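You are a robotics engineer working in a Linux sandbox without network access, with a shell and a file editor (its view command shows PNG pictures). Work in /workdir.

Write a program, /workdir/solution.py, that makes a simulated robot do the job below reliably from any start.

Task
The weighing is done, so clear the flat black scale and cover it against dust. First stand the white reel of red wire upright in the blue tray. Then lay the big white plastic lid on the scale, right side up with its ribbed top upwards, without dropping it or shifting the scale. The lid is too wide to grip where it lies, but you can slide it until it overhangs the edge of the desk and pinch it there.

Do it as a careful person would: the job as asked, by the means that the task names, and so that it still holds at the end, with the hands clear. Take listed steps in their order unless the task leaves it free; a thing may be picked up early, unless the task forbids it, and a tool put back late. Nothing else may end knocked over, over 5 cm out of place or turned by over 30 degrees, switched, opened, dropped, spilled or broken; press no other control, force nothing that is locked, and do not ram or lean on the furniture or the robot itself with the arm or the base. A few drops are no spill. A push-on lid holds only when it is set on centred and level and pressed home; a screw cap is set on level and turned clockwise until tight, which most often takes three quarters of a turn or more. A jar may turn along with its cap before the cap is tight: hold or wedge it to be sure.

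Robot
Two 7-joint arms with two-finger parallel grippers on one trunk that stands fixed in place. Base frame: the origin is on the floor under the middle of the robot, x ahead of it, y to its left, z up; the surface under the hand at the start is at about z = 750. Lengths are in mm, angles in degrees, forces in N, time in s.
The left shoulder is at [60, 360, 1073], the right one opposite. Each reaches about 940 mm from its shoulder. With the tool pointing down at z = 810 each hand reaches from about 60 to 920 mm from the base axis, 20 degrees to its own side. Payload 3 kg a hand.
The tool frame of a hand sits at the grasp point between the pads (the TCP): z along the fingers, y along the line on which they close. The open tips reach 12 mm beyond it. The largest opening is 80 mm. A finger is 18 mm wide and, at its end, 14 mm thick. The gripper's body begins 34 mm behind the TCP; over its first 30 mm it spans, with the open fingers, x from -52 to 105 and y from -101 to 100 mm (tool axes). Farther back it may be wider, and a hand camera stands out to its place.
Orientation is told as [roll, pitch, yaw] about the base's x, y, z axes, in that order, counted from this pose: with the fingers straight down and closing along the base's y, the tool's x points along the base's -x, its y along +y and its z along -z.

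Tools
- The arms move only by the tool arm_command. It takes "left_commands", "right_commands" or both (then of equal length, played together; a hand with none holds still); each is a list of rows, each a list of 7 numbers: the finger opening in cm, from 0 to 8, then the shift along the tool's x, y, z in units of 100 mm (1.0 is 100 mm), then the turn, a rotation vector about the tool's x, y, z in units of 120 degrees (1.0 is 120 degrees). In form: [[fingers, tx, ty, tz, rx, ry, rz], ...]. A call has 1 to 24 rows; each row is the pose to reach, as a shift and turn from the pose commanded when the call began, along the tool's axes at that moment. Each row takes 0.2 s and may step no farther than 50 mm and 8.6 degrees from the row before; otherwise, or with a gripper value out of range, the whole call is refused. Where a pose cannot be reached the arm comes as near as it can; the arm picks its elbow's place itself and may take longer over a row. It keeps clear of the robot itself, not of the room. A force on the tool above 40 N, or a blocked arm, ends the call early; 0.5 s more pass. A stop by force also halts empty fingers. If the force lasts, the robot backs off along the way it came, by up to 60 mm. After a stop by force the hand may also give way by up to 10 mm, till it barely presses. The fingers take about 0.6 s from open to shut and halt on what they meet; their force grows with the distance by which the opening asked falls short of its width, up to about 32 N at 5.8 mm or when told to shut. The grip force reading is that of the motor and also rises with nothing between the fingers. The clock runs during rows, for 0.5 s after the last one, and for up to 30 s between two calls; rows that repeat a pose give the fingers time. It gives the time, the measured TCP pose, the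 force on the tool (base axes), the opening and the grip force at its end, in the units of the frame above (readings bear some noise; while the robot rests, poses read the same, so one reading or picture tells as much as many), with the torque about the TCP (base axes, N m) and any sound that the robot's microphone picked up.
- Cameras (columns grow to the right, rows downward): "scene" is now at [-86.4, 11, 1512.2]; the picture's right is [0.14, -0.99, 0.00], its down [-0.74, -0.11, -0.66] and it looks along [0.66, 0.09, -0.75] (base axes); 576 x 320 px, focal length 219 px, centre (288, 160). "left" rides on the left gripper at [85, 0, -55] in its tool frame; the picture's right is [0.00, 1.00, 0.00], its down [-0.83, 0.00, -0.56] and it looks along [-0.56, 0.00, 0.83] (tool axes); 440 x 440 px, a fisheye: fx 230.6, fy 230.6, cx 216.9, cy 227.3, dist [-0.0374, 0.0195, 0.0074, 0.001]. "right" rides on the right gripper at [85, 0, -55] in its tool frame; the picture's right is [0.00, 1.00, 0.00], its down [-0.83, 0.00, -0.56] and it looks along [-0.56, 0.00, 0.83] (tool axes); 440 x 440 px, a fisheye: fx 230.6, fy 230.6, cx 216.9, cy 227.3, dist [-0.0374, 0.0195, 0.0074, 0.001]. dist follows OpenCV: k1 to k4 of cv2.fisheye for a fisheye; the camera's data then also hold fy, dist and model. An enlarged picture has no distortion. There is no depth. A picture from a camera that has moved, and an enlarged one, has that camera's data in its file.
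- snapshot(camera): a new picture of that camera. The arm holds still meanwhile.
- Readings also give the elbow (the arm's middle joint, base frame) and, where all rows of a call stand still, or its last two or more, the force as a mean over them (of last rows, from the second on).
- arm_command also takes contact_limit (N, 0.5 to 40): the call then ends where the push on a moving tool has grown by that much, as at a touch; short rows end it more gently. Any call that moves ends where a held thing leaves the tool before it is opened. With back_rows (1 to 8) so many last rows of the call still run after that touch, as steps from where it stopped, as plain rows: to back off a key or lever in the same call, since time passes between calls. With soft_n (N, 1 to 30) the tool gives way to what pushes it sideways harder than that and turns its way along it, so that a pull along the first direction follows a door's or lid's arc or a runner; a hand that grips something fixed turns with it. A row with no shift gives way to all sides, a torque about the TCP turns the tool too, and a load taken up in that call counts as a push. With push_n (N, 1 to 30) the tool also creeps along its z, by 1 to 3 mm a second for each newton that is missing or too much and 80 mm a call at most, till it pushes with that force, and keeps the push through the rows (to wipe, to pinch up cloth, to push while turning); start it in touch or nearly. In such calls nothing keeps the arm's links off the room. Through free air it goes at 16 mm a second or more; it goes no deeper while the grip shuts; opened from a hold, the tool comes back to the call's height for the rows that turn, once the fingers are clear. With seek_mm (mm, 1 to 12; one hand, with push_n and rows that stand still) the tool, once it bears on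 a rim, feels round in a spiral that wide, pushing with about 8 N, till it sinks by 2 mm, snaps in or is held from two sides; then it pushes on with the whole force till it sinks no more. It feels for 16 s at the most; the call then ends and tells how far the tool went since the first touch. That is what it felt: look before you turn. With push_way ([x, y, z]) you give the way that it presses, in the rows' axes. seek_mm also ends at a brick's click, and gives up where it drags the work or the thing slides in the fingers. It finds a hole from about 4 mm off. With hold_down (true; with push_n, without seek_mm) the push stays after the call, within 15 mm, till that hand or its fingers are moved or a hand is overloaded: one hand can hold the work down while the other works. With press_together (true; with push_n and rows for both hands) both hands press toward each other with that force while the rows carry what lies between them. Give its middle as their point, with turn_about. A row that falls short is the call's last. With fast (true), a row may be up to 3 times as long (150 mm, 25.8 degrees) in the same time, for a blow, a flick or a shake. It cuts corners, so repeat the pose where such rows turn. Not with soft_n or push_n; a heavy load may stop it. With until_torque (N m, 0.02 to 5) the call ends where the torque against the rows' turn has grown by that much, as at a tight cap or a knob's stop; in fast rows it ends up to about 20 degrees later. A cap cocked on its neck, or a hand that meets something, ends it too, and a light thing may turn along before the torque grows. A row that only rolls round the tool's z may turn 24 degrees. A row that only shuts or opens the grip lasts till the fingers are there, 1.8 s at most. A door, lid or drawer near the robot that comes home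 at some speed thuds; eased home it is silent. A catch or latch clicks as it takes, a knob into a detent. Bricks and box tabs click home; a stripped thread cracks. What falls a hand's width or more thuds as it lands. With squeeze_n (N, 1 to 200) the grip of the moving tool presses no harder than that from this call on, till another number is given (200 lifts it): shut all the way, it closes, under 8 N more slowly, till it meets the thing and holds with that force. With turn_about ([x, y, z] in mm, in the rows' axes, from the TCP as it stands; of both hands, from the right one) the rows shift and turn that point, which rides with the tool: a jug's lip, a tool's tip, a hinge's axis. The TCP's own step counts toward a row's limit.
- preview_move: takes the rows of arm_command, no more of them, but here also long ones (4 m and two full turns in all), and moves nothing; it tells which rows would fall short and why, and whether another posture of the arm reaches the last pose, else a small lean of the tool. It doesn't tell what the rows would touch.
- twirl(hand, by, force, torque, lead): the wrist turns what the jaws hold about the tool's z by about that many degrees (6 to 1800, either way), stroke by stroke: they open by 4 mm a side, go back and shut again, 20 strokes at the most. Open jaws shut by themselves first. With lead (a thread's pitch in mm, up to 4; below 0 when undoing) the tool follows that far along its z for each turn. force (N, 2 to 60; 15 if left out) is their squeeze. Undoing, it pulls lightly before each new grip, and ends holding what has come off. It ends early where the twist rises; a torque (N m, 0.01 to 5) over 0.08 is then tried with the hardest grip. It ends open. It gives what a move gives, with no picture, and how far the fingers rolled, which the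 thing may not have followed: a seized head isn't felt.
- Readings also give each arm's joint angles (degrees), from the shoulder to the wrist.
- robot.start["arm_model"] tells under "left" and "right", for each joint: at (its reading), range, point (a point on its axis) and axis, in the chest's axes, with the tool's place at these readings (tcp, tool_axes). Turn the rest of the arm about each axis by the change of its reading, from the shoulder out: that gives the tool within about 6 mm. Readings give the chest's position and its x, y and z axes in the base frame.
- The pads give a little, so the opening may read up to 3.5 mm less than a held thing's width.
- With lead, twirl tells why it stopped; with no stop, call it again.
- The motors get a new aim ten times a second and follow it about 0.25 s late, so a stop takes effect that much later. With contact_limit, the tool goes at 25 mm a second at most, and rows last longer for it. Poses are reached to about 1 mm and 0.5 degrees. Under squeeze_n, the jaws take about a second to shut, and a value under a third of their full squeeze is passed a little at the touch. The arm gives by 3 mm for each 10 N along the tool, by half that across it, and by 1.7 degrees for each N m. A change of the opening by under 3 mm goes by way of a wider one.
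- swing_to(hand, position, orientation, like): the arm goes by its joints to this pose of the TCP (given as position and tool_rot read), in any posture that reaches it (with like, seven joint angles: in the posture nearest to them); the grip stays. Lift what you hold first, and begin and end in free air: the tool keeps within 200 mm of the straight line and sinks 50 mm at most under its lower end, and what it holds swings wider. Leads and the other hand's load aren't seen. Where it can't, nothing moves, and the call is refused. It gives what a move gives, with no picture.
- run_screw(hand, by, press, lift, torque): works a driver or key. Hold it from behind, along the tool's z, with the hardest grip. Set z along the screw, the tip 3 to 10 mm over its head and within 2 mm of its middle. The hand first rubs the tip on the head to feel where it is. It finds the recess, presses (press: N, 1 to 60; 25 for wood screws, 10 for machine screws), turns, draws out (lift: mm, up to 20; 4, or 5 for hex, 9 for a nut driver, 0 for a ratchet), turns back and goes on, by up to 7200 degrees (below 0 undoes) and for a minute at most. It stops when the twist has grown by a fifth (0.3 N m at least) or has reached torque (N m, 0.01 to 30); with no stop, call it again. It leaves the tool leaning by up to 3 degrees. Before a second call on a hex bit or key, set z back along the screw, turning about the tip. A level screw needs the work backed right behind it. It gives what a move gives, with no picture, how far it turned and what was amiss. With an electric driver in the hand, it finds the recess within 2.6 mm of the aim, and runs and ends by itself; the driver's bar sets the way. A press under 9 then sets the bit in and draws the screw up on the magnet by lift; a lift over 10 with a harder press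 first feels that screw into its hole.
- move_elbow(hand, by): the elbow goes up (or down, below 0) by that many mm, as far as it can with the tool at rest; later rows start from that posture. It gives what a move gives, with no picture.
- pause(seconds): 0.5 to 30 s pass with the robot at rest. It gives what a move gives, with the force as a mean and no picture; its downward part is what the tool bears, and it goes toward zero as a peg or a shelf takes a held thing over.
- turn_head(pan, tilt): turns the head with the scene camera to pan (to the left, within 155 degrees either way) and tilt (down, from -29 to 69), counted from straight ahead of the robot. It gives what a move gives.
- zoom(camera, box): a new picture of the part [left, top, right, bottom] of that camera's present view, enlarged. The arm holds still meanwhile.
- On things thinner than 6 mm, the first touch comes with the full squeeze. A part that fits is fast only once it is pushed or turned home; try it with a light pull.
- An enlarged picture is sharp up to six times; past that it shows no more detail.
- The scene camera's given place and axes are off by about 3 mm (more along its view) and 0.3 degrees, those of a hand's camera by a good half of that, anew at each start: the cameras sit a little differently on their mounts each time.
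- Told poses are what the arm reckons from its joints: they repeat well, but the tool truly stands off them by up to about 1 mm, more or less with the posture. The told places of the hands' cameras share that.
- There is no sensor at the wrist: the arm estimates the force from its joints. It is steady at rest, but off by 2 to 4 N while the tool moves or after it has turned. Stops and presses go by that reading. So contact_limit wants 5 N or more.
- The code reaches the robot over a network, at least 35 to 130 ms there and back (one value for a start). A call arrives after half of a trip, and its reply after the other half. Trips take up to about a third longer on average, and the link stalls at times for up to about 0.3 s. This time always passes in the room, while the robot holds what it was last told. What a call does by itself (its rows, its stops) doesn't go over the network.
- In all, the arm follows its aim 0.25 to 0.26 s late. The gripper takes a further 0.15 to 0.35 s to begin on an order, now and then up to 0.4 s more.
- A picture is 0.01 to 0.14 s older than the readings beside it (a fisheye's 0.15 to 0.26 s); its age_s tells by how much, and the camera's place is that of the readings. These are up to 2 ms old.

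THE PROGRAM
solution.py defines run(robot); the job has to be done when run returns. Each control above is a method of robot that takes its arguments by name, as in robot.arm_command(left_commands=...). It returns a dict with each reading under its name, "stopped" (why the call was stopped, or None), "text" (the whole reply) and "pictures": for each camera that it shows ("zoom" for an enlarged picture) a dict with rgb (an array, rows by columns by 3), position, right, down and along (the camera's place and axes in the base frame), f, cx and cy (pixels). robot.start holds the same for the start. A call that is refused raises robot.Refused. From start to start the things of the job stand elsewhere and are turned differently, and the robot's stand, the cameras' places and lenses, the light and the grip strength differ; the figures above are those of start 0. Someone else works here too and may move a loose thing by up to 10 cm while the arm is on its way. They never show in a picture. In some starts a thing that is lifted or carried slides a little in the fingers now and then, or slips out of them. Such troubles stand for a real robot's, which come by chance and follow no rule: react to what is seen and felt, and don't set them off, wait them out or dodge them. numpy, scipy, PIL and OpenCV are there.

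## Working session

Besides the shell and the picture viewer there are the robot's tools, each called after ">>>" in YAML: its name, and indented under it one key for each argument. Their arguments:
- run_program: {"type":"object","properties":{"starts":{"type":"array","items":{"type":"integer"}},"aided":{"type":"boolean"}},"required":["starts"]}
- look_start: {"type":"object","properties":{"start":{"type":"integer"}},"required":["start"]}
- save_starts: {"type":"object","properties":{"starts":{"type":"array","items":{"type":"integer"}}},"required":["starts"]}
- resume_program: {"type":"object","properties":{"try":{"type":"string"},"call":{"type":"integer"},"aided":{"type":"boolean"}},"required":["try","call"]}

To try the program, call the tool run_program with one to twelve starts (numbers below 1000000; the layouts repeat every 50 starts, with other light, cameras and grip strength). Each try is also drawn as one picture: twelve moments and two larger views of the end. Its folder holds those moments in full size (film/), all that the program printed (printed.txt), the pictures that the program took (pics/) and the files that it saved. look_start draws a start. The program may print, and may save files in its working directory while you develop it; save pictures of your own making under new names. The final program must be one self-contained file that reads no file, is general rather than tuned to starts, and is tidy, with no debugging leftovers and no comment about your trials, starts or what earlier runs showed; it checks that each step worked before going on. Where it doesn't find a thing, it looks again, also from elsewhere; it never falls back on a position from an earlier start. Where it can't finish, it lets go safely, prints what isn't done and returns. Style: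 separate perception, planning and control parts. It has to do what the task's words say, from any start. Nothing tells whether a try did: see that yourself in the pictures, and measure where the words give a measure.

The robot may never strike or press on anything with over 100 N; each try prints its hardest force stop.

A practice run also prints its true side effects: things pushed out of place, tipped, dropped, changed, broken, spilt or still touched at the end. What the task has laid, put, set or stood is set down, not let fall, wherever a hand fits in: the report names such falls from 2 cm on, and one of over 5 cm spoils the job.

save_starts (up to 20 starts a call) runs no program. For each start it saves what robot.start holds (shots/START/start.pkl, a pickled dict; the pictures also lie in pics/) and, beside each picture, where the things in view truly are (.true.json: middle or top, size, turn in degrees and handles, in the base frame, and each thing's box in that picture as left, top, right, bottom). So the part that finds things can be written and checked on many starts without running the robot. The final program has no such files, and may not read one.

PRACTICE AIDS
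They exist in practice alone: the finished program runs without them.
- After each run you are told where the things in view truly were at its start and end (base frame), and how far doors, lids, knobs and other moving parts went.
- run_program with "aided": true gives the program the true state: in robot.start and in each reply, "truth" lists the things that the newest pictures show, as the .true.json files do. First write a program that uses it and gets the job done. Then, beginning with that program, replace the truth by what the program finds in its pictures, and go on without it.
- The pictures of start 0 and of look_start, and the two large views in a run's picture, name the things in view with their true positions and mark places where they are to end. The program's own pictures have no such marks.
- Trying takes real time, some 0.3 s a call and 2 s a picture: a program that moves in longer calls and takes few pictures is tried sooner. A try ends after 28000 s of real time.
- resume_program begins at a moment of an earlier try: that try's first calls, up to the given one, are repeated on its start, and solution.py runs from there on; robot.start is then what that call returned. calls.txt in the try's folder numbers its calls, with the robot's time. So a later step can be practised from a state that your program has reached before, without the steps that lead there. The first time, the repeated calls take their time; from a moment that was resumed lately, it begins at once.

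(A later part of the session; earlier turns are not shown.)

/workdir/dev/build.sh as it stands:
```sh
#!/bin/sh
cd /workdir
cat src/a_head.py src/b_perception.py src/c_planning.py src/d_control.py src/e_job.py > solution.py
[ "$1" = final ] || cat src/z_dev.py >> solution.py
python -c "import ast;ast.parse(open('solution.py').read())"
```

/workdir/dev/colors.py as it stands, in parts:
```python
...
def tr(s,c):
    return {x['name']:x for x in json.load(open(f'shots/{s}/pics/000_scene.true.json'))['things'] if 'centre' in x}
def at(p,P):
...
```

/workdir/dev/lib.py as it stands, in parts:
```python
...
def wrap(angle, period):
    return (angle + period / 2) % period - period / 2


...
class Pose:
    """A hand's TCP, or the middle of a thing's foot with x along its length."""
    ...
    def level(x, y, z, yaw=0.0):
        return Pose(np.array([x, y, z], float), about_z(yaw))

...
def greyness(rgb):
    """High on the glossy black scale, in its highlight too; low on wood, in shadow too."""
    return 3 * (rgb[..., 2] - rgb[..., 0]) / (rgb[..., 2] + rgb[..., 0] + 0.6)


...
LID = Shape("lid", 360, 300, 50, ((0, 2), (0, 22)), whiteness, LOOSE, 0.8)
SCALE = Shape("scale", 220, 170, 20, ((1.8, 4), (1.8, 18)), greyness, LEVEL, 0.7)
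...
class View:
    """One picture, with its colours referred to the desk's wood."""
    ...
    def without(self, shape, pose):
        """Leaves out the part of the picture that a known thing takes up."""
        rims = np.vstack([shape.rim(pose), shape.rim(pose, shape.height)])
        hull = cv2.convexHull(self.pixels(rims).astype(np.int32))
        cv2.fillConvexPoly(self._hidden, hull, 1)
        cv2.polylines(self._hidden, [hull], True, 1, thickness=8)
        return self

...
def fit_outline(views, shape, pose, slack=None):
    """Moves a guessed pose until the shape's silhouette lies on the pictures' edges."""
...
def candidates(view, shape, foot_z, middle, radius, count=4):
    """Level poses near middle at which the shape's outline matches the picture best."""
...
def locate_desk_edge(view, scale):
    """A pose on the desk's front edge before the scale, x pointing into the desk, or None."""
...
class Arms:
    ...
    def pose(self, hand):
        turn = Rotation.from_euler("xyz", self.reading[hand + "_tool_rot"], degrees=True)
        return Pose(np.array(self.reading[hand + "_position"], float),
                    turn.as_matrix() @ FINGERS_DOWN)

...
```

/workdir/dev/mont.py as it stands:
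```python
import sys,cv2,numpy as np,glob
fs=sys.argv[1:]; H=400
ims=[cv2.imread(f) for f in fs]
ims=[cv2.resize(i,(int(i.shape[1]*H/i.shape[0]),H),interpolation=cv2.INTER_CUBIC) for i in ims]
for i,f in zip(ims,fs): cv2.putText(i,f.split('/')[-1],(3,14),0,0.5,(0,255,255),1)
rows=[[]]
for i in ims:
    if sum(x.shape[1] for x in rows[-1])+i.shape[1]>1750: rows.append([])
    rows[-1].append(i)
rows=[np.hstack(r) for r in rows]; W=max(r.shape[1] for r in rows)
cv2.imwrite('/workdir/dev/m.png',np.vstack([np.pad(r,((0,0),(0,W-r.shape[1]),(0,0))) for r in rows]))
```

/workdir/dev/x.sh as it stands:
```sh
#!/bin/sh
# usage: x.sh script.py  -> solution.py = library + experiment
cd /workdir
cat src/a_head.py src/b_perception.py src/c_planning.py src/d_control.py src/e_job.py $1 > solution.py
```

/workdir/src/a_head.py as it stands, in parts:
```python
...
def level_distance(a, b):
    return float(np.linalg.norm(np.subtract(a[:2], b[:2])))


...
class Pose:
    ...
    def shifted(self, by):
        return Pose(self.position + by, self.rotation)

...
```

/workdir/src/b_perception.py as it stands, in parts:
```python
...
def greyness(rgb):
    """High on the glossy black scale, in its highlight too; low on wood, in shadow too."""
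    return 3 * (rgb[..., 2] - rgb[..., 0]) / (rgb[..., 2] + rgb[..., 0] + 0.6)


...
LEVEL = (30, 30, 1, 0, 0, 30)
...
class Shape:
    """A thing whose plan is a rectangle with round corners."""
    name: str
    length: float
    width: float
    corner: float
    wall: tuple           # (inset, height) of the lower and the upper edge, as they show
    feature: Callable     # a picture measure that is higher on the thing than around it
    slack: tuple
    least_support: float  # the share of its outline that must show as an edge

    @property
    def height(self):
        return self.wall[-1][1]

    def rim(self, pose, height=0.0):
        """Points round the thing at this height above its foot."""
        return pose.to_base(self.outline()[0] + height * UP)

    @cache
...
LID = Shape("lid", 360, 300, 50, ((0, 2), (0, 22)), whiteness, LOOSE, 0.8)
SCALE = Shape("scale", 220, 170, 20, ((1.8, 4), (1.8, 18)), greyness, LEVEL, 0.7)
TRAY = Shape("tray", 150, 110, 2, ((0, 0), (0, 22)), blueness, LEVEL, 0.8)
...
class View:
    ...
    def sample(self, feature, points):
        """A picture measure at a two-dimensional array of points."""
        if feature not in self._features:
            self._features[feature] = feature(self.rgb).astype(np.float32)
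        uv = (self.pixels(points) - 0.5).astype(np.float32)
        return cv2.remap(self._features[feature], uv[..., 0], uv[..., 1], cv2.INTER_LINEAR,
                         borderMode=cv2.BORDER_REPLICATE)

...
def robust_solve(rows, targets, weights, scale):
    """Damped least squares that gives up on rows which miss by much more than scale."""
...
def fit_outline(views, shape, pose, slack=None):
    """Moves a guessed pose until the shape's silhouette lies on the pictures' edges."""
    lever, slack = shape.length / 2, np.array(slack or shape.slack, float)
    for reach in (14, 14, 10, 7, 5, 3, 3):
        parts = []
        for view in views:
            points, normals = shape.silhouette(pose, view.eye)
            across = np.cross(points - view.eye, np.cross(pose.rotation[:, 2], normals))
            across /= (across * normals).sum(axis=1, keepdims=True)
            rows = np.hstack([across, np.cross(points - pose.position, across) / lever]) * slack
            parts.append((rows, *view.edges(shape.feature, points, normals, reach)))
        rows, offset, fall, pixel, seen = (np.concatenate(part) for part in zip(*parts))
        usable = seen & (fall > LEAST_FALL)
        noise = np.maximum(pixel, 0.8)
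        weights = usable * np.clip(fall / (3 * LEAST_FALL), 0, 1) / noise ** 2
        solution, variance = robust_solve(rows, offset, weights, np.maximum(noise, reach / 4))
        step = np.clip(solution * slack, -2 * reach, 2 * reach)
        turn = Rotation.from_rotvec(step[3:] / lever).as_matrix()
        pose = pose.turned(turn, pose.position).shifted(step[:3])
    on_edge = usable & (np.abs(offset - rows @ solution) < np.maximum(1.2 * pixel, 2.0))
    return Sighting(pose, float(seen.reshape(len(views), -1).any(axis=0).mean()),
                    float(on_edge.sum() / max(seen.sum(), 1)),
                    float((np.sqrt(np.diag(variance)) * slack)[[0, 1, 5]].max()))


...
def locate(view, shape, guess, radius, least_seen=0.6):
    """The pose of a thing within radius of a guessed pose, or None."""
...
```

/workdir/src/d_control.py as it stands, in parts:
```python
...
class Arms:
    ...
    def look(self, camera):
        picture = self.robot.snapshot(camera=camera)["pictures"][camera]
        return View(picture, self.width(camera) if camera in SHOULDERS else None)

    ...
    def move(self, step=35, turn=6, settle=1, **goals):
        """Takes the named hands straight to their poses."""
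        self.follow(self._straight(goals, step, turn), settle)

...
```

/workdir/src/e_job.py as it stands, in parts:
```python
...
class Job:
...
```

```bash
cd /workdir; sed -n 49,64p runs/027_start29/log.txt | cut -c1-210; python dev/mont.py runs/027_start29/pics/042_left.png runs/027_start29/pics/045_left.png runs/027_start29/pics/047_left.png
```

```text
34 snapshot left look<views_over<measure_scale
     scale None ('TRUE', [610.0, 270.0, 759.0], 180.0, 0, [750.0, 768.0])
35 t55 move<views_over<measure_scale l [560.4, 316.1, 1079.8] w80.0 g0 F[0.4, -0.1, -3.9] q[1, -8, 3, 126, 0, 61, 4]  
36 snapshot left look<views_over<measure_scale
     scale None ('TRUE', [610.0, 270.0, 759.0], 180.0, 0, [750.0, 768.0])
37 t57 move<views_over<measure_scale l [680.8, 216.1, 1079.5] w80.0 g0 F[-0.5, 1.8, -2.7] q[6, 15, 7, 97, -2, 67, 14]  
38 snapshot left look<views_over<measure_scale
     scale ([605.5, 268.1, 749.4], 89.9, 'tilt 0.0 seen 1.00 sup 0.99 spr 0.42') ('TRUE', [610.0, 270.0, 759.0], 180.0, 0, [750.0, 768.0])
     edge ([446.9, 268.1, 750.0], -0.92)
39 t63 move<shove_lid<slide_lid_out l [452.3, 48.0, 900.0] w80.0 g0 F[2.7, -0.9, -2.2] q[17, 8, 20, 137, -5, 34, -5] | r [774.7, -250.3, 899.7] w80.0 g0 F[0.9, -1.3, 1.2] q[2, 41, 8, 82, -6, 56, -119]  
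40 t64 move<shove_lid<slide_lid_out l [452.1, 48.2, 804.6] w80.0 g0 F[1.9, -1.3, -3.0] q[21, 22, 15, 136, -15, 22, 1] | r [774.7, -249.9, 804.8] w80.0 g0 F[0.1, -0.5, 0.8] q[2, 50, 7, 82, -8, 47, -118]  
41 snapshot left look<lid_is_unmoved<shove_lid
42 snapshot right look<lid_is_unmoved<shove_lid
     touchfit [ 0.4 -0.1 -0.1] seen 0.18 sup 0.93 spr 0.31
43 t67 feel<shove_lid<slide_lid_out l [451.8, 48.1, 769.6] w80.0 g0 F[-0.1, -0.5, 1.6] q[23, 27, 12, 134, -18, 18, 4] | r [775.3, -250.1, 770.6] w80.0 g0 F[-1.1, -1.1, 0.1] q[2, 54, 7, 80, -8, 45, -118]  
44 snapshot left look<lid_is_unmoved<shove_lid
```

View /workdir/dev/m.png

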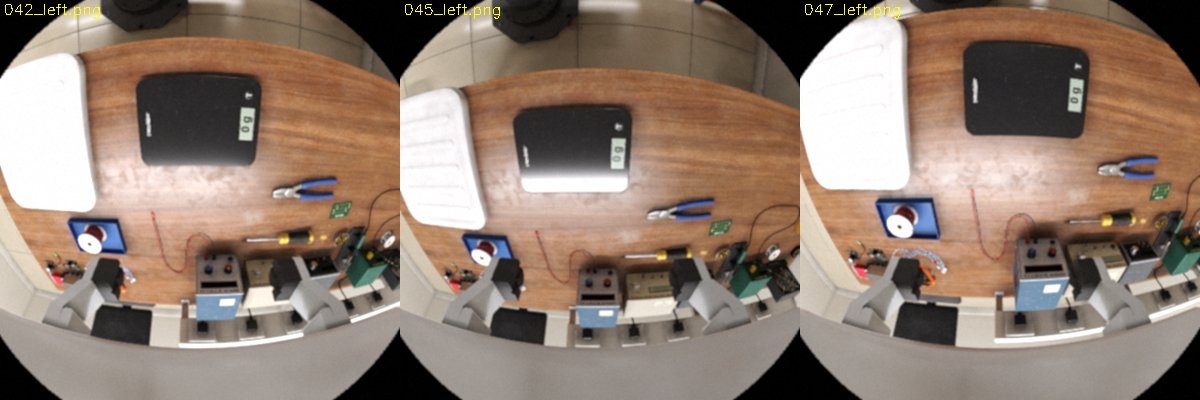

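```bash
cd /workdir; dev/build.sh final; cp solution.py dev/lib.py; cat > dev/t8.py <<'E'
import sys,json; sys.path.insert(0,'/workdir/dev')
from lib import *
def load(p,op=80):
    d=json.load(open(p+'.json')); d['rgb']=cv2.imread(p+'.png')[...,::-1].copy(); return View(d,op)
if __name__=='__main__':
  for n in ('042','045','047'):
    v=load('runs/027_start29/pics/%s_left'%n); v.without(LID,Pose.level(613,-100,750,177))
    for g in [Pose.level(600.8,266.3,750,89.2),Pose.level(610,270,750,90)]+candidates(v,SCALE,750,[600,266],200):
        f=fit_outline([v],SCALE,g); print(n,g.position,f.pose.position.round(1),round(f.pose.yaw,1),round(f.seen,2),round(f.support,2),round(f.spread,2))
    g=greyness(v.rgb); cv2.imwrite('dev/g%s.png'%n,np.clip((g+0.8)*255,0,255).astype(np.uint8))
    print(locate_desk_edge(v,Pose.level(610,270,750,90)))
E
python dev/t8.py; python dev/mont.py dev/g042.png dev/g045.png dev/g047.png
```

```text
042 [600.8 266.3 750. ] [600.7 268.4 746.6] 90.0 1.0 0.63 0.46
042 [610. 270. 750.] [600.7 268.4 746.6] 90.0 1.0 0.63 0.46
042 [608. 270. 750.] [600.7 268.4 746.6] 90.0 1.0 0.63 0.46
042 [632. 298. 750.] [625.8 291.9 750.9] -0.3 1.0 0.41 0.61
042 [588. 262. 750.] [600.7 268.4 746.6] 90.0 1.0 0.63 0.46
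042 [604. 302. 750.] [600.7 268.4 746.7] 90.1 1.0 0.63 0.46
Pose(position=array([447.32604539, 269.99992685, 750.        ]), rotation=array([[ 9.99999580e-01,  9.16738086e-04,  0.00000000e+00],
       [-9.16738086e-04,  9.99999580e-01, -0.00000000e+00],
       [-0.00000000e+00,  0.00000000e+00,  1.00000000e+00]]))
045 [600.8 266.3 750. ] [599.7 268.4 745.4] 90.0 1.0 0.58 0.55
045 [610. 270. 750.] [599.7 268.4 745.4] 90.0 1.0 0.58 0.55
045 [608. 270. 750.] [599.8 268.4 745.4] 90.0 1.0 0.58 0.55
045 [628. 242. 750.] [624.1 245.6 750.6] 0.1 1.0 0.35 0.83
045 [628. 294. 750.] [624.2 292.5 750.3] 0.1 1.0 0.4 0.72
045 [604. 294. 750.] [599.7 268.4 745.5] 90.0 1.0 0.58 0.55
Pose(position=array([447.49197662, 270.00027722, 750.        ]), rotation=array([[ 0.99999838, -0.00180222,  0.        ],
       [ 0.00180222,  0.99999838,  0.        ],
       [ 0.        ,  0.        ,  1.        ]]))
047 [600.8 266.3 750. ] [605.5 268.1 749.4] 89.9 1.0 1.0 0.42
047 [610. 270. 750.] [605.5 268.1 749.4] 89.9 1.0 0.99 0.42
047 [608. 270. 750.] [605.5 268.1 749.4] 89.9 1.0 0.99 0.42
047 [604. 302. 750.] [605.4 268.1 749.8] 89.9 1.0 0.99 0.42
047 [588. 262. 750.] [605.5 268.1 749.4] 89.9 1.0 0.99 0.42
047 [608. 246. 750.] [605.5 268.1 749.4] 89.9 1.0 1.0 0.42
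Pose(position=array([446.90511204, 270.00151958, 750.        ]), rotation=array([[ 0.99986956,  0.01615136,  0.        ],
       [-0.01615136,  0.99986956, -0.        ],
       [-0.        ,  0.        ,  1.        ]]))
```

View /workdir/dev/m.png

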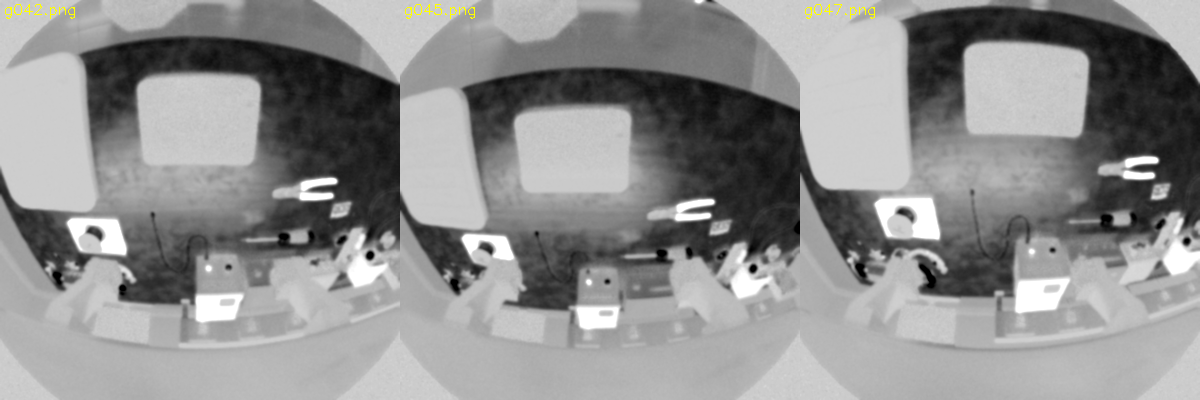

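```bash
cd /workdir; cat > dev/t9.py <<'E'
from t8 import *
np.set_printoptions(linewidth=200,precision=2,suppress=True)
for n in ('042','047'):
    v=load('runs/027_start29/pics/%s_left'%n); print(v.eye)
    for name,c,d in (('near',[525,270],[-1,0]),('far',[695,270],[1,0]),('left',[610,380],[0,1]),('right',[610,160],[0,-1])):
        t=np.arange(-8,17,2.); P=np.array([[[c[0]+d[0]*k+d[1]*s,c[1]+d[1]*k+d[0]*s,768] for k in t] for s in range(-40,41,8)])
        print(n,name,'grey',v.sample(greyness,P).mean(0)); print('        R   ',v.sample(lambda r:r[...,0],P).mean(0)); print('        B   ',v.sample(lambda r:r[...,2],P).mean(0))
print(t)
im=cv2.imread('runs/027_start29/pics/042_left.png')[60:200,130:310]; cv2.imwrite('dev/m.png',cv2.resize(im,None,fx=5,fy=5,interpolation=cv2.INTER_CUBIC))
E
PYTHONPATH=dev python dev/t9.py
```

```text
Traceback (most recent call last):
  File "/workdir/dev/t9.py", line 1, in <module>
    from t8 import *
  File "/workdir/dev/t8.py", line 2, in <module>
    from lib import *
  File "/workdir/dev/lib.py", line 10, in <module>
    import cv2
ModuleNotFoundError: No module named 'cv2'
```

View /workdir/dev/m.png

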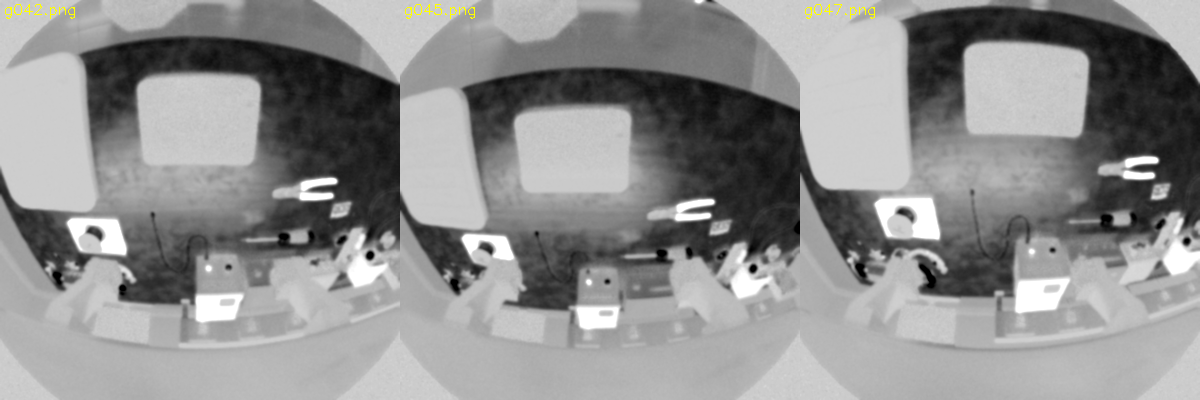

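```bash
cd /workdir; python dev/t9.py
```

```text
[ 535.9  265.3 1135.8]
042 near grey [-0.01 -0.01 -0.02 -0.03 -0.06 -0.12 -0.19 -0.28 -0.38 -0.49 -0.56 -0.61 -0.64]
        R    [0.15 0.15 0.16 0.16 0.18 0.18 0.17 0.18 0.24 0.34 0.43 0.48 0.52]
        B    [0.15 0.15 0.15 0.15 0.16 0.15 0.11 0.1  0.12 0.16 0.2  0.22 0.23]
042 far grey [-0.02 -0.04 -0.08 -0.1  -0.11 -0.12 -0.13 -0.13 -0.13 -0.13 -0.13 -0.14 -0.15]
        R    [0.5  0.55 0.64 0.74 0.81 0.86 0.87 0.88 0.88 0.87 0.87 0.87 0.87]
        B    [0.49 0.53 0.59 0.67 0.73 0.77 0.78 0.79 0.79 0.78 0.77 0.77 0.77]
042 left grey [-0.06 -0.14 -0.25 -0.35 -0.41 -0.45 -0.48 -0.49 -0.5  -0.5  -0.5  -0.51 -0.51]
        R    [0.18 0.21 0.3  0.42 0.51 0.54 0.56 0.57 0.58 0.59 0.6  0.61 0.62]
        B    [0.16 0.16 0.21 0.27 0.32 0.32 0.32 0.32 0.33 0.34 0.34 0.35 0.35]
042 right grey [-0.02 -0.02 -0.06 -0.14 -0.24 -0.31 -0.35 -0.38 -0.39 -0.39 -0.39 -0.39 -0.39]
        R    [0.19 0.19 0.2  0.25 0.38 0.54 0.63 0.66 0.67 0.68 0.68 0.69 0.7 ]
        B    [0.18 0.18 0.18 0.2  0.28 0.38 0.44 0.45 0.45 0.46 0.46 0.47 0.47]
[ 596.   215.3 1135.5]
047 near grey [-0.02 -0.02 -0.02 -0.04 -0.09 -0.17 -0.29 -0.42 -0.52 -0.59 -0.64 -0.66 -0.68]
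        R    [0.16 0.16 0.17 0.18 0.19 0.19 0.2  0.26 0.36 0.43 0.48 0.51 0.54]
        B    [0.16 0.16 0.16 0.16 0.17 0.14 0.11 0.12 0.16 0.19 0.21 0.22 0.23]
047 far grey [-0.04 -0.09 -0.15 -0.19 -0.22 -0.23 -0.24 -0.24 -0.24 -0.24 -0.23 -0.23 -0.23]
        R    [0.2  0.25 0.37 0.54 0.66 0.7  0.72 0.73 0.75 0.76 0.76 0.76 0.77]
        B    [0.19 0.22 0.31 0.44 0.53 0.56 0.57 0.58 0.6  0.61 0.61 0.61 0.62]
047 left grey [-0.08 -0.18 -0.33 -0.45 -0.54 -0.59 -0.61 -0.62 -0.61 -0.61 -0.62 -0.62 -0.61]
        R    [0.17 0.2  0.29 0.4  0.48 0.52 0.54 0.55 0.56 0.57 0.58 0.59 0.6 ]
        B    [0.14 0.14 0.17 0.22 0.24 0.25 0.25 0.26 0.27 0.28 0.28 0.29 0.3 ]
047 right grey [-0.01 -0.01 -0.04 -0.13 -0.28 -0.4  -0.49 -0.53 -0.55 -0.55 -0.55 -0.55 -0.55]
        R    [0.17 0.17 0.17 0.2  0.3  0.44 0.54 0.57 0.58 0.59 0.6  0.61 0.62]
        B    [0.16 0.16 0.16 0.16 0.2  0.26 0.3  0.31 0.31 0.31 0.32 0.33 0.34]
[-8. -6. -4. -2.  0.  2.  4.  6.  8. 10. 12. 14. 16.]
```

View /workdir/dev/m.png

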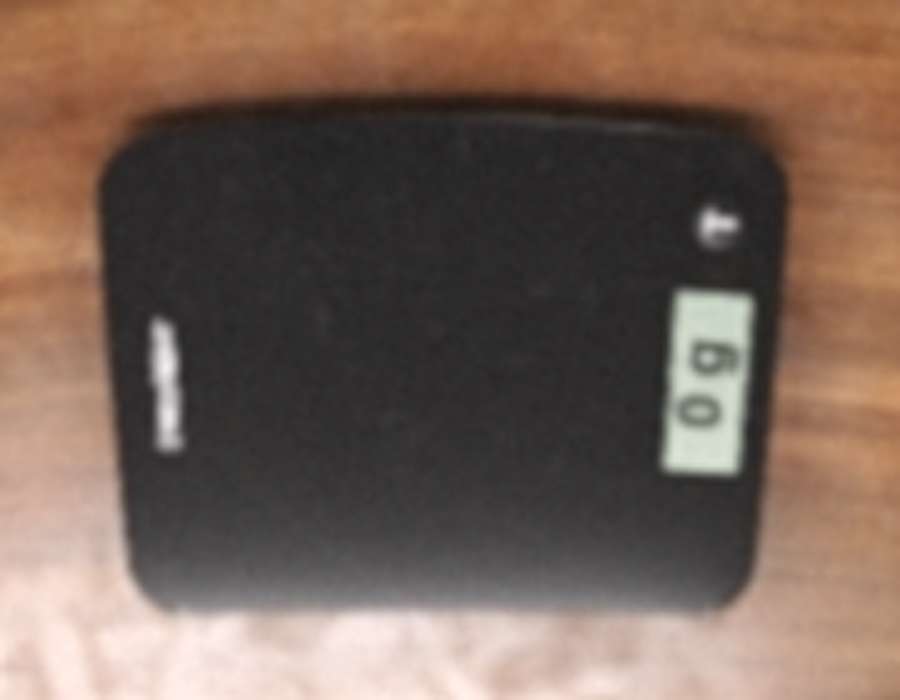

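```bash
cd /workdir; ls shots | tr '\n' ' '; ls shots/3/pics; cat dev/t6.py | head -50; for d in runs/02[1-7]*; do echo $d $(grep -c measure_scale $d/log.txt); done
```

```text
0 1 10 11 12 13 14 15 16 17 18 19 2 20 21 22 23 24 25 26 27 28 29 3 4 5 6 7 8 9 000_left.json
000_left.png
000_left.true.json
000_right.json
000_right.png
000_right.true.json
000_scene.json
000_scene.png
000_scene.true.json
import sys,time,json,pickle,numpy as np
exec(open('src/a_head.py').read()+open('src/b_perception.py').read())
exec(open('dev/t1.py').read().split('name,cam')[0].split('read())\n')[1])
for s in range(30):
    st=pickle.load(open(f'shots/{s}/start.pkl','rb')); t=tr(s); c=t['parts scale']['centre']
    v=View(st['pictures']['left'],80); vr=View(st['pictures']['right'],80)
    t0=time.time()
    sc=locate(v,SCALE,Pose.level(600,100,750),450); lid=locate(vr,LID,Pose.level(600,0,750),450)
    if sc is None: print(s,'no scale'); continue
    sc=facing_display(v,sc)
    if lid: v.without(LID,lid)
    e=locate_desk_edge(v,sc)
    print(s,(sc.position-c).round(1)[:2],round(sc.yaw,1),lid is not None,'edge',e and (round(e.position[0]-c[0]+160,1),round(e.yaw,2)),'cam-edge',round(v.eye[0]-c[0]+160),'%.1f'%(time.time()-t0))
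runs/021_start19 2
runs/022_start22 2
runs/022_start29 12
runs/022_start8 10
runs/022_start9 0
runs/023_start8
runs/024_start8
runs/025_start8
runs/026_start8
runs/027_start10 2
runs/027_start22 4
runs/027_start29 6
runs/027_start8 2grep: runs/023_start8/log.txt: No such file or directory
grep: runs/024_start8/log.txt: No such file or directory
grep: runs/025_start8/log.txt: No such file or directory
grep: runs/026_start8/log.txt: No such file or directory
```

```bash
cd /workdir; cat > dev/t10.py <<'E'
from t8 import *
import lib,pickle,dataclasses,glob,re
cases=[]
for s in range(30):
    st=pickle.load(open(f'shots/{s}/start.pkl','rb')); T={t['name']:t for t in json.load(open(f'shots/{s}/pics/000_scene.true.json'))['things']}
    cases.append((f's{s}',View(st['pictures']['left'],80),T['parts scale']['centre'],T['box lid']))
def truth(s): return {t['name']:t for t in json.load(open(f'shots/{s%50}/pics/000_scene.true.json'))['things']}
for d in ['runs/027_start29','runs/027_start22','runs/027_start10','runs/027_start8','runs/022_start9','runs/021_start19']:
    T=truth(int(d.split('start')[1])); c=T['parts scale']['centre']; k=0
    for f in sorted(glob.glob(d+'/pics/0[0-4]*_left.png'))[1:]:
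        v=load(f[:-4])
        if v.eye[2]>1100 and abs(v.eye[1]-c[1])<100: cases.append((d[-7:]+f[-13:-9],v,c,T['box lid']))
print(len(cases))
def mk(k,g): return lambda rgb: g*(rgb[...,2]-rgb[...,0])/(rgb[...,2]+rgb[...,0]+k)
for k,g,inset in ((0.6,3,1.8),(0.3,3,1.8),(0.15,3,2.5),(0.15,3,3.2),(0.05,3,3.2),(0.05,3,4)):
    S=dataclasses.replace(SCALE,feature=mk(k,g),wall=((inset,4),(inset,18)))
    R=[]
    for n,v,c,l in cases:
        v.without(LID,Pose.level(*l['centre'][:2],750,l['yaw']))
        f=fit_outline([v],S,Pose.level(c[0]+5,c[1]-5,750,91))
        R.append([*(f.pose.position-[c[0],c[1],750]),f.pose.yaw-90,f.support,f.seen])
    R=np.array(R); R=R[R[:,5]>0.6]
    print(k,inset,len(R),'mean',R.mean(0).round(2),'sd',R.std(0).round(2),'max',np.abs(R[:,:4]).max(0).round(1),'sup',np.sort(R[:,4])[:6].round(2))
E
python dev/t10.py
```

```text
45
0.6 1.8 45 mean [-0.05 -0.14 -1.82 -0.01  0.9   1.  ] sd [3.44 1.49 2.86 0.2  0.1  0.02] max [10.3  3.8  9.2  0.5] sup [0.58 0.63 0.72 0.72 0.76 0.78]
0.3 1.8 45 mean [ 0.41 -0.21 -2.88  0.01  0.9   1.  ] sd [3.19 1.48 3.09 0.21 0.09 0.02] max [ 9.   3.8 11.3  0.7] sup [0.65 0.71 0.74 0.75 0.76 0.76]
0.15 2.5 45 mean [-0.22 -0.13 -1.33  0.02  0.87  1.  ] sd [3.01 1.49 3.25 0.22 0.1  0.02] max [ 8.   3.9 10.8  0.7] sup [0.62 0.66 0.7  0.71 0.72 0.73]
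0.15 3.2 45 mean [-1.    0.05  0.85  0.02  0.86  1.  ] sd [2.79 1.51 3.02 0.22 0.11 0.02] max [7.7 4.1 8.2 0.6] sup [0.59 0.65 0.7  0.7  0.71 0.71]
0.05 3.2 45 mean [-0.89 -0.04  0.31  0.04  0.85  1.  ] sd [2.84 1.51 3.33 0.22 0.11 0.02] max [6.9 4.  9.3 0.6] sup [0.57 0.67 0.69 0.7  0.7  0.71]
0.05 4 45 mean [-1.78  0.16  2.68  0.01  0.83  1.  ] sd [2.63 1.56 3.02 0.22 0.12 0.02] max [7.6 4.2 9.9 0.6] sup [0.57 0.61 0.66 0.66 0.66 0.69]
```

```bash
cd /workdir; python - <<'E'
import re
p='src/b_perception.py'; s=open(p).read()
s=s.replace("""    least_support: float  # the share of its outline that must show as an edge
""","""    least_support: float  # the share of its outline that must show as an edge
    fuzz: float = 2.0     # how far off the outline that edge may lie
""")
s=s.replace("SCALE = Shape(\"scale\", 220, 170, 20, ((1.8, 4), (1.8, 18)), greyness, LEVEL, 0.7)","SCALE = Shape(\"scale\", 220, 170, 20, ((1.8, 4), (1.8, 18)), greyness, LEVEL, 0.7, fuzz=4.5)")
s=s.replace("    for reach in (14, 14, 10, 7, 5, 3, 3):\n        parts = []","    for reach in np.maximum((14, 14, 10, 7, 5, 3, 3), 1.5 * shape.fuzz):\n        parts = []")
s=s.replace("solution, variance = robust_solve(rows, offset, weights, np.maximum(noise, reach / 4))","scatter = np.maximum(noise, max(reach / 4, shape.fuzz - 1.5))\n        solution, variance = robust_solve(rows, offset, weights, scatter)")
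s=s.replace("np.maximum(1.2 * pixel, 2.0))\n    return Sighting","np.maximum(1.2 * pixel, shape.fuzz))\n    return Sighting")
open(p,'w').write(s)
E
dev/build.sh final; cp solution.py dev/lib.py
sed -i 's/^for k,g,inset in .*/for k,g,inset,fz in ((0.6,3,1.8,4.5),(0.6,3,1.0,4.5),(0.3,3,1.8,4.5),(0.3,3,1.8,6),(0.3,3,1.0,6),(0.15,3,2.5,4.5)):/; s/wall=((inset,4),(inset,18)))/wall=((inset,4),(inset,18)),fuzz=fz)/' dev/t10.py; python dev/t10.py; python dev/t8.py | grep -v -e Pose -e '\[ *-\?[0-9.e-]*, '
```

```text
45
0.6 1.8 45 mean [-0.07 -0.13 -1.56  0.    0.95  1.  ] sd [3.39 1.47 2.82 0.18 0.09 0.02] max [10.2  3.8  8.6  0.6] sup [0.62 0.69 0.73 0.74 0.86 0.9 ]
0.6 1.0 45 mean [ 0.52 -0.33 -4.06  0.    0.94  1.  ] sd [3.73 1.49 2.96 0.18 0.1  0.02] max [ 9.1  4.  11.3  0.6] sup [0.62 0.63 0.69 0.73 0.75 0.85]
0.3 1.8 45 mean [ 0.37 -0.19 -2.56  0.03  0.97  1.  ] sd [3.09 1.45 2.97 0.19 0.05 0.02] max [ 8.1  3.8 10.6  0.5] sup [0.73 0.81 0.9  0.9  0.92 0.93]
0.3 1.8 45 mean [ 0.23 -0.2  -2.2   0.07  0.98  0.99] sd [2.95 1.45 3.09 0.39 0.04 0.03] max [ 7.9  3.8 10.9  2.4] sup [0.79 0.84 0.9  0.93 0.93 0.95]
0.3 1.0 45 mean [ 1.04 -0.4  -4.86  0.08  0.98  0.99] sd [3.27 1.48 3.24 0.4  0.04 0.03] max [ 9.6  4.  13.9  2.4] sup [0.79 0.86 0.9  0.93 0.93 0.95]
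0.15 2.5 45 mean [-0.25 -0.09 -0.99  0.05  0.98  1.  ] sd [2.9  1.46 3.04 0.2  0.05 0.02] max [7.3 3.9 9.9 0.5] sup [0.75 0.84 0.91 0.95 0.95 0.95]
042 [600.8 266.3 750. ] [600.9 268.4 746.8] 90.1 1.0 0.69 0.43
042 [610. 270. 750.] [600.9 268.4 746.8] 90.1 1.0 0.69 0.43
042 [608. 270. 750.] [600.9 268.4 746.8] 90.1 1.0 0.69 0.43
042 [632. 298. 750.] [625.8 291.7 751.2] -0.3 1.0 0.42 0.58
042 [588. 262. 750.] [600.9 268.4 746.8] 90.1 1.0 0.69 0.43
042 [604. 302. 750.] [600.9 268.4 746.9] 90.1 1.0 0.69 0.43
       [-0.00000000e+00,  0.00000000e+00,  1.00000000e+00]]))
045 [600.8 266.3 750. ] [599.8 268.3 745.2] 90.0 1.0 0.62 0.53
045 [610. 270. 750.] [599.8 268.3 745.2] 90.0 1.0 0.62 0.53
045 [608. 270. 750.] [599.8 268.3 745.2] 90.0 1.0 0.62 0.53
045 [628. 242. 750.] [624.1 245.8 751. ] 0.0 1.0 0.41 0.81
045 [628. 294. 750.] [624.2 292.5 750.6] 0.1 1.0 0.42 0.67
045 [604. 294. 750.] [599.8 268.3 745.3] 90.1 1.0 0.62 0.53
       [ 0.        ,  0.        ,  1.        ]]))
047 [600.8 266.3 750. ] [605.3 268.1 750.1] 90.0 1.0 1.0 0.36
047 [610. 270. 750.] [605.3 268.1 750.1] 90.0 1.0 1.0 0.36
047 [608. 270. 750.] [605.3 268.1 750.1] 90.0 1.0 1.0 0.36
047 [604. 302. 750.] [605.3 268.1 750.1] 90.0 1.0 1.0 0.36
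047 [588. 262. 750.] [605.3 268.1 750.1] 90.0 1.0 1.0 0.36
047 [608. 246. 750.] [605.3 268.1 750.1] 90.0 1.0 1.0 0.36
       [-0.        ,  0.        ,  1.        ]]))
```

```bash
cd /workdir; sed -i 's/(rgb\[..., 2\] + rgb\[..., 0\] + 0.6)/(rgb[..., 2] + rgb[..., 0] + 0.2)/; s/((1.8, 4), (1.8, 18)), greyness/((2.4, 4), (2.4, 18)), greyness/' src/b_perception.py; grep -n "0\.2)" src/b_perception.py; dev/build.sh final; cp solution.py dev/lib.py; python dev/t6.py; cat > dev/t11.py <<'E'
from t8 import *
import pickle
for s in range(30):
    st=pickle.load(open(f'shots/{s}/start.pkl','rb')); T={t['name']:t for t in json.load(open(f'shots/{s}/pics/000_scene.true.json'))['things']}
    c=T['parts scale']['centre']; out=[]
    for cam in ('right','scene'):
        p=locate(View(st['pictures'][cam],80 if cam!='scene' else None),SCALE,Pose.level(650,0,750),480)
        out.append(p and ((p.position-c).round()[:2].tolist(),round(wrap(p.yaw-90,180))))
    print(s,out,end='; ')
E
python dev/t11.py
```

```text
20:    return 3 * (rgb[..., 2] - rgb[..., 0]) / (rgb[..., 2] + rgb[..., 0] + 0.2)
0 [-1.  -2.6] 89.7 True edge (np.float64(-1.1), 0.1) cam-edge 14 1.9
1 [-3.1  2. ] 89.8 True edge (np.float64(-1.2), 0.05) cam-edge 94 1.8
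2 [ 1.8 -1.2] 90.0 True edge (np.float64(0.9), 0.11) cam-edge 27 1.9
3 [-0.9 -0.9] 90.0 True edge (np.float64(-0.1), 0.29) cam-edge 61 1.8
4 [-2.7  1.8] 90.5 True edge (np.float64(-1.6), -0.11) cam-edge 141 1.9
5 [ 6.8 -0.8] 90.5 True edge (np.float64(-0.3), 0.4) cam-edge -50 1.8
6 [-1.6 -1.7] 89.7 True edge (np.float64(-0.9), 0.21) cam-edge 62 1.9
7 [4.  0.5] 90.4 True edge (np.float64(3.4), 0.29) cam-edge -3 1.8
8 [-0.7 -0.5] 90.0 True edge (np.float64(0.8), 0.25) cam-edge 82 1.8
9 [4.2 3.4] 90.2 True edge (np.float64(3.4), 0.04) cam-edge -8 1.8
10 [-2.1  0.2] 89.8 True edge (np.float64(-2.5), 0.11) cam-edge 2 1.8
11 [-1.3  0.1] 90.3 True edge (np.float64(0.3), 0.2) cam-edge 116 1.8
12 [-1.2  1. ] 89.9 True edge (np.float64(-0.0), -0.8) cam-edge 123 1.9
13 [-2.3 -0. ] 90.0 True edge (np.float64(-2.3), 0.11) cam-edge 49 1.8
14 [ 2.  -0.3] 90.1 True edge (np.float64(1.6), 0.24) cam-edge 17 1.9
15 [1.2 0.6] 90.2 True edge (np.float64(-2.4), 0.27) cam-edge -7 1.9
16 [ 0.1 -1.4] 90.2 True edge (np.float64(1.0), 0.24) cam-edge 77 2.0
17 [-1.2  1.1] 89.9 True edge (np.float64(1.2), 0.17) cam-edge 112 1.9
18 [ 3.2 -0.8] 90.2 True edge None cam-edge 196 1.9
19 [-1.1 -1.6] 89.9 True edge (np.float64(-1.2), 0.0) cam-edge 29 1.9
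20 [-0.6  2.7] 90.1 True edge (np.float64(-1.8), 0.43) cam-edge 14 2.2
21 [ 0.1 -0.8] 90.1 True edge (np.float64(0.1), 0.07) cam-edge 22 2.5
22 [-0.1  0. ] 89.7 True edge (np.float64(1.3), 0.18) cam-edge 68 2.3
23 [-0.2 -1.4] 89.9 True edge (np.float64(0.9), 0.08) cam-edge 88 2.4
24 [-1.   1.4] 89.8 True edge (np.float64(0.5), 0.05) cam-edge 106 2.3
25 [ 2.9 -1.2] 89.7 True edge (np.float64(1.4), 0.08) cam-edge 5 2.3
26 [7.2 1.1] 90.2 True edge (np.float64(-1.4), -0.02) cam-edge -49 2.3
27 [-1.2 -0.2] 90.1 True edge (np.float64(0.7), 0.17) cam-edge 62 2.2
28 [-0.4 -0.6] 90.0 True edge (np.float64(-2.6), -0.0) cam-edge -16 2.2
29 [ 0.6 -1.3] 90.2 True edge (np.float64(-2.9), 0.12) cam-edge -17 2.2
0 [None, None]; 1 [None, None]; 2 [([2.0, 5.0], -1), None]; 3 [([4.0, 5.0], 0), ([13.0, 8.0], 0)]; 4 [None, None]; 5 [None, None]; 6 [None, None]; 7 [([6.0, 14.0], 0), None]; 8 [([-2.0, 3.0], 0), ([-10.0, -4.0], -3)]; 9 [None, None]; 10 [None, ([6.0, 1.0], 1)]; 11 [None, None]; 12 [([7.0, 9.0], 0), ([14.0, 2.0], 0)]; 13 [([-19.0, -14.0], 89), None]; 14 [([-3.0, 3.0], 0), None]; 15 [([-0.0, 0.0], 0), None]; 16 [None, ([7.0, 8.0], 0)]; 17 [None, None]; 18 [([1.0, 9.0], 0), ([13.0, -0.0], 1)]; 19 [None, None]; 20 [([3.0, 4.0], 0), ([19.0, 3.0], -1)]; 21 [None, None]; 22 [([-5.0, -3.0], 0), None]; 23 [([-4.0, 1.0], 0), None]; 24 [([-7.0, 1.0], 0), None]; 25 [None, None]; 26 [([4.0, 7.0], -1), None]; 27 [None, None]; 28 [([2.0, 9.0], 0), ([20.0, -1.0], -1)]; 29 [([0.0, 9.0], 0), None]; 
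```

```bash
cd /workdir; sed -n 56,62p runs/027_start29/calls.txt | cut -c1-160; cat > dev/e3.py <<'E'
def run(robot):
    j=Job(robot); a=j.arms
    def lid(): 
        t=[t for t in a.reading.get('truth') or [] if t['name']=='box lid']
        return t and (t[0]['centre'],t[0]['yaw'],t[0]['tilt'])
    l,r=a.aim['left'],a.aim['right']
    d0=level_distance(l.position,r.position)
    ul=l.rotation[:,0]*np.sign(l.rotation[:,0]@(r.position-l.position)); ur=r.rotation[:,0]*np.sign(r.rotation[:,0]@(l.position-r.position))
    for k in (8,12,14,16,18,20,22,24):
        a.move(left=l.shifted(ul*k),right=r.shifted(ur*k),step=2,settle=3)
        R=a.reading
        print('play',16-k,round(level_distance(a.pose('left').position,a.pose('right').position)-d0,1),R['left_wrist_force'],R['right_wrist_force'],lid())
        if np.linalg.norm(R['left_wrist_force'])>14: break
    a.look('left'); a.look('right')
E
dev/x.sh dev/e3.py
```

```text
56 94.8 s snapshot
57 94.9 s snapshot
58 97.0 s arm_command
59 97.1 s snapshot
60 97.2 s snapshot
61 98.7 s arm_command
62 101.3 s arm_command
```

>>> resume_program:
  try: "027_start29"
  call: 58
  aided: true

```text
start 29: the program ran to its end; ended at 111 s after 10 calls; force stops 0; side effects: white box lid is still touched; picture: runs/030_start29/film.png
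truly, at the start (base frame, mm): red wire reel middle [610.0, 252.0, 791.0], turned -90.0 degrees; blue board tray top [890.0, 0.0, 752.0], turned -90.0 degrees; box lid middle [615.0, -101.0, 762.0], turned -3.0 degrees; parts scale middle [610.0, 270.0, 759.0], turned 180.0 degrees; parts scale tare button middle [555.0, 356.0, 769.0], slid to -0.0 (shut 0.0, open 2.0); pliers middle [743.0, 518.0, 758.0], turned -84.0 degrees
truly, at the end (base frame, mm): red wire reel middle [883.0, -6.0, 775.0], turned -115.0 degrees; blue board tray top [890.0, 0.0, 752.0], turned -90.0 degrees; box lid middle [579.0, -93.0, 762.0], turned -86.0 degrees; parts scale middle [610.0, 270.0, 759.0], turned 180.0 degrees; blue board tray middle [890.0, 0.0, 761.0], turned -90.0 degrees; driver board middle [1040.0, -155.0, 760.0], turned 91.0 degrees; 4A gate lead plug middle [1047.0, -103.0, 753.0], turned -110.0 degrees; 3A gate lead plug middle [1060.0, -97.0, 753.0], turned -133.0 degrees; 2A gate lead plug middle [1063.0, -78.0, 753.0], turned 52.0 degrees; number 4 gate lead middle [1023.0, -10.0, 752.0]; driver power lead middle [1021.0, -8.0, 752.0]; number 2 gate lead middle [1033.0, -9.0, 753.0]; power bridge board middle [1111.0, -163.0, 778.0], turned 90.0 degrees; 1A gate lead plug middle [1080.0, -79.0, 753.0], turned -115.0 degrees; number 3 gate lead middle [1038.0, -4.0, 753.0]; number 1 gate lead middle [1042.0, 0.0, 752.0]
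truly, parts that move: parts scale tare button slides from 0 (shut) to 2 (open) mm: -0 at the start, -0 to -0 on the way, -0 at the end; bench supply voltage knob turns from 0 (shut) to 270 (open) degrees: 0 at the start, 0 to 0 on the way, 0 at the end; bench supply current limit knob turns from 0 (shut) to 270 (open) degrees: 135 at the start, 135 to 135 on the way, 135 at the end; kit tester function knob turns from 0 (shut) to 270 (open) degrees: 0 at the start, 0 to 0 on the way, 0 at the end
play 8 -16.2 [-0.4, 1.4, -0.9] [-0.8, -0.1, -0.4] ([580.0, -92.0, 762.0], -86.0, 0)
play 4 -23.7 [-0.5, 1.2, -2.2] [-0.8, 0.3, -0.3] ([580.0, -92.0, 762.0], -86.0, 0)
play 2 -28.5 [0.1, 0.1, -1.6] [-0.8, -0.5, -0.3] ([580.0, -92.0, 762.0], -86.0, 0)
play 0 -31.4 [-1.4, 0.2, -1.3] [-0.1, -1.0, -0.2] ([580.0, -92.0, 762.0], -86.0, 0)
play -2 -33.6 [-1.8, 1.9, -0.7] [1.3, -3.3, -0.8] ([579.0, -91.0, 762.0], -86.0, 0)
play -4 -33.6 [-5.0, 4.8, 1.4] [5.2, -6.0, -1.9] ([579.0, -92.0, 762.0], -86.0, 0)
play -6 -33.8 [-8.0, 9.5, 4.1] [7.9, -10.1, -2.2] ([579.0, -93.0, 762.0], -86.0, 0)
play -8 -33.8 [-11.7, 13.3, 5.3] [11.0, -12.2, -2.8] ([579.0, -93.0, 762.0], -86.0, 0)
```

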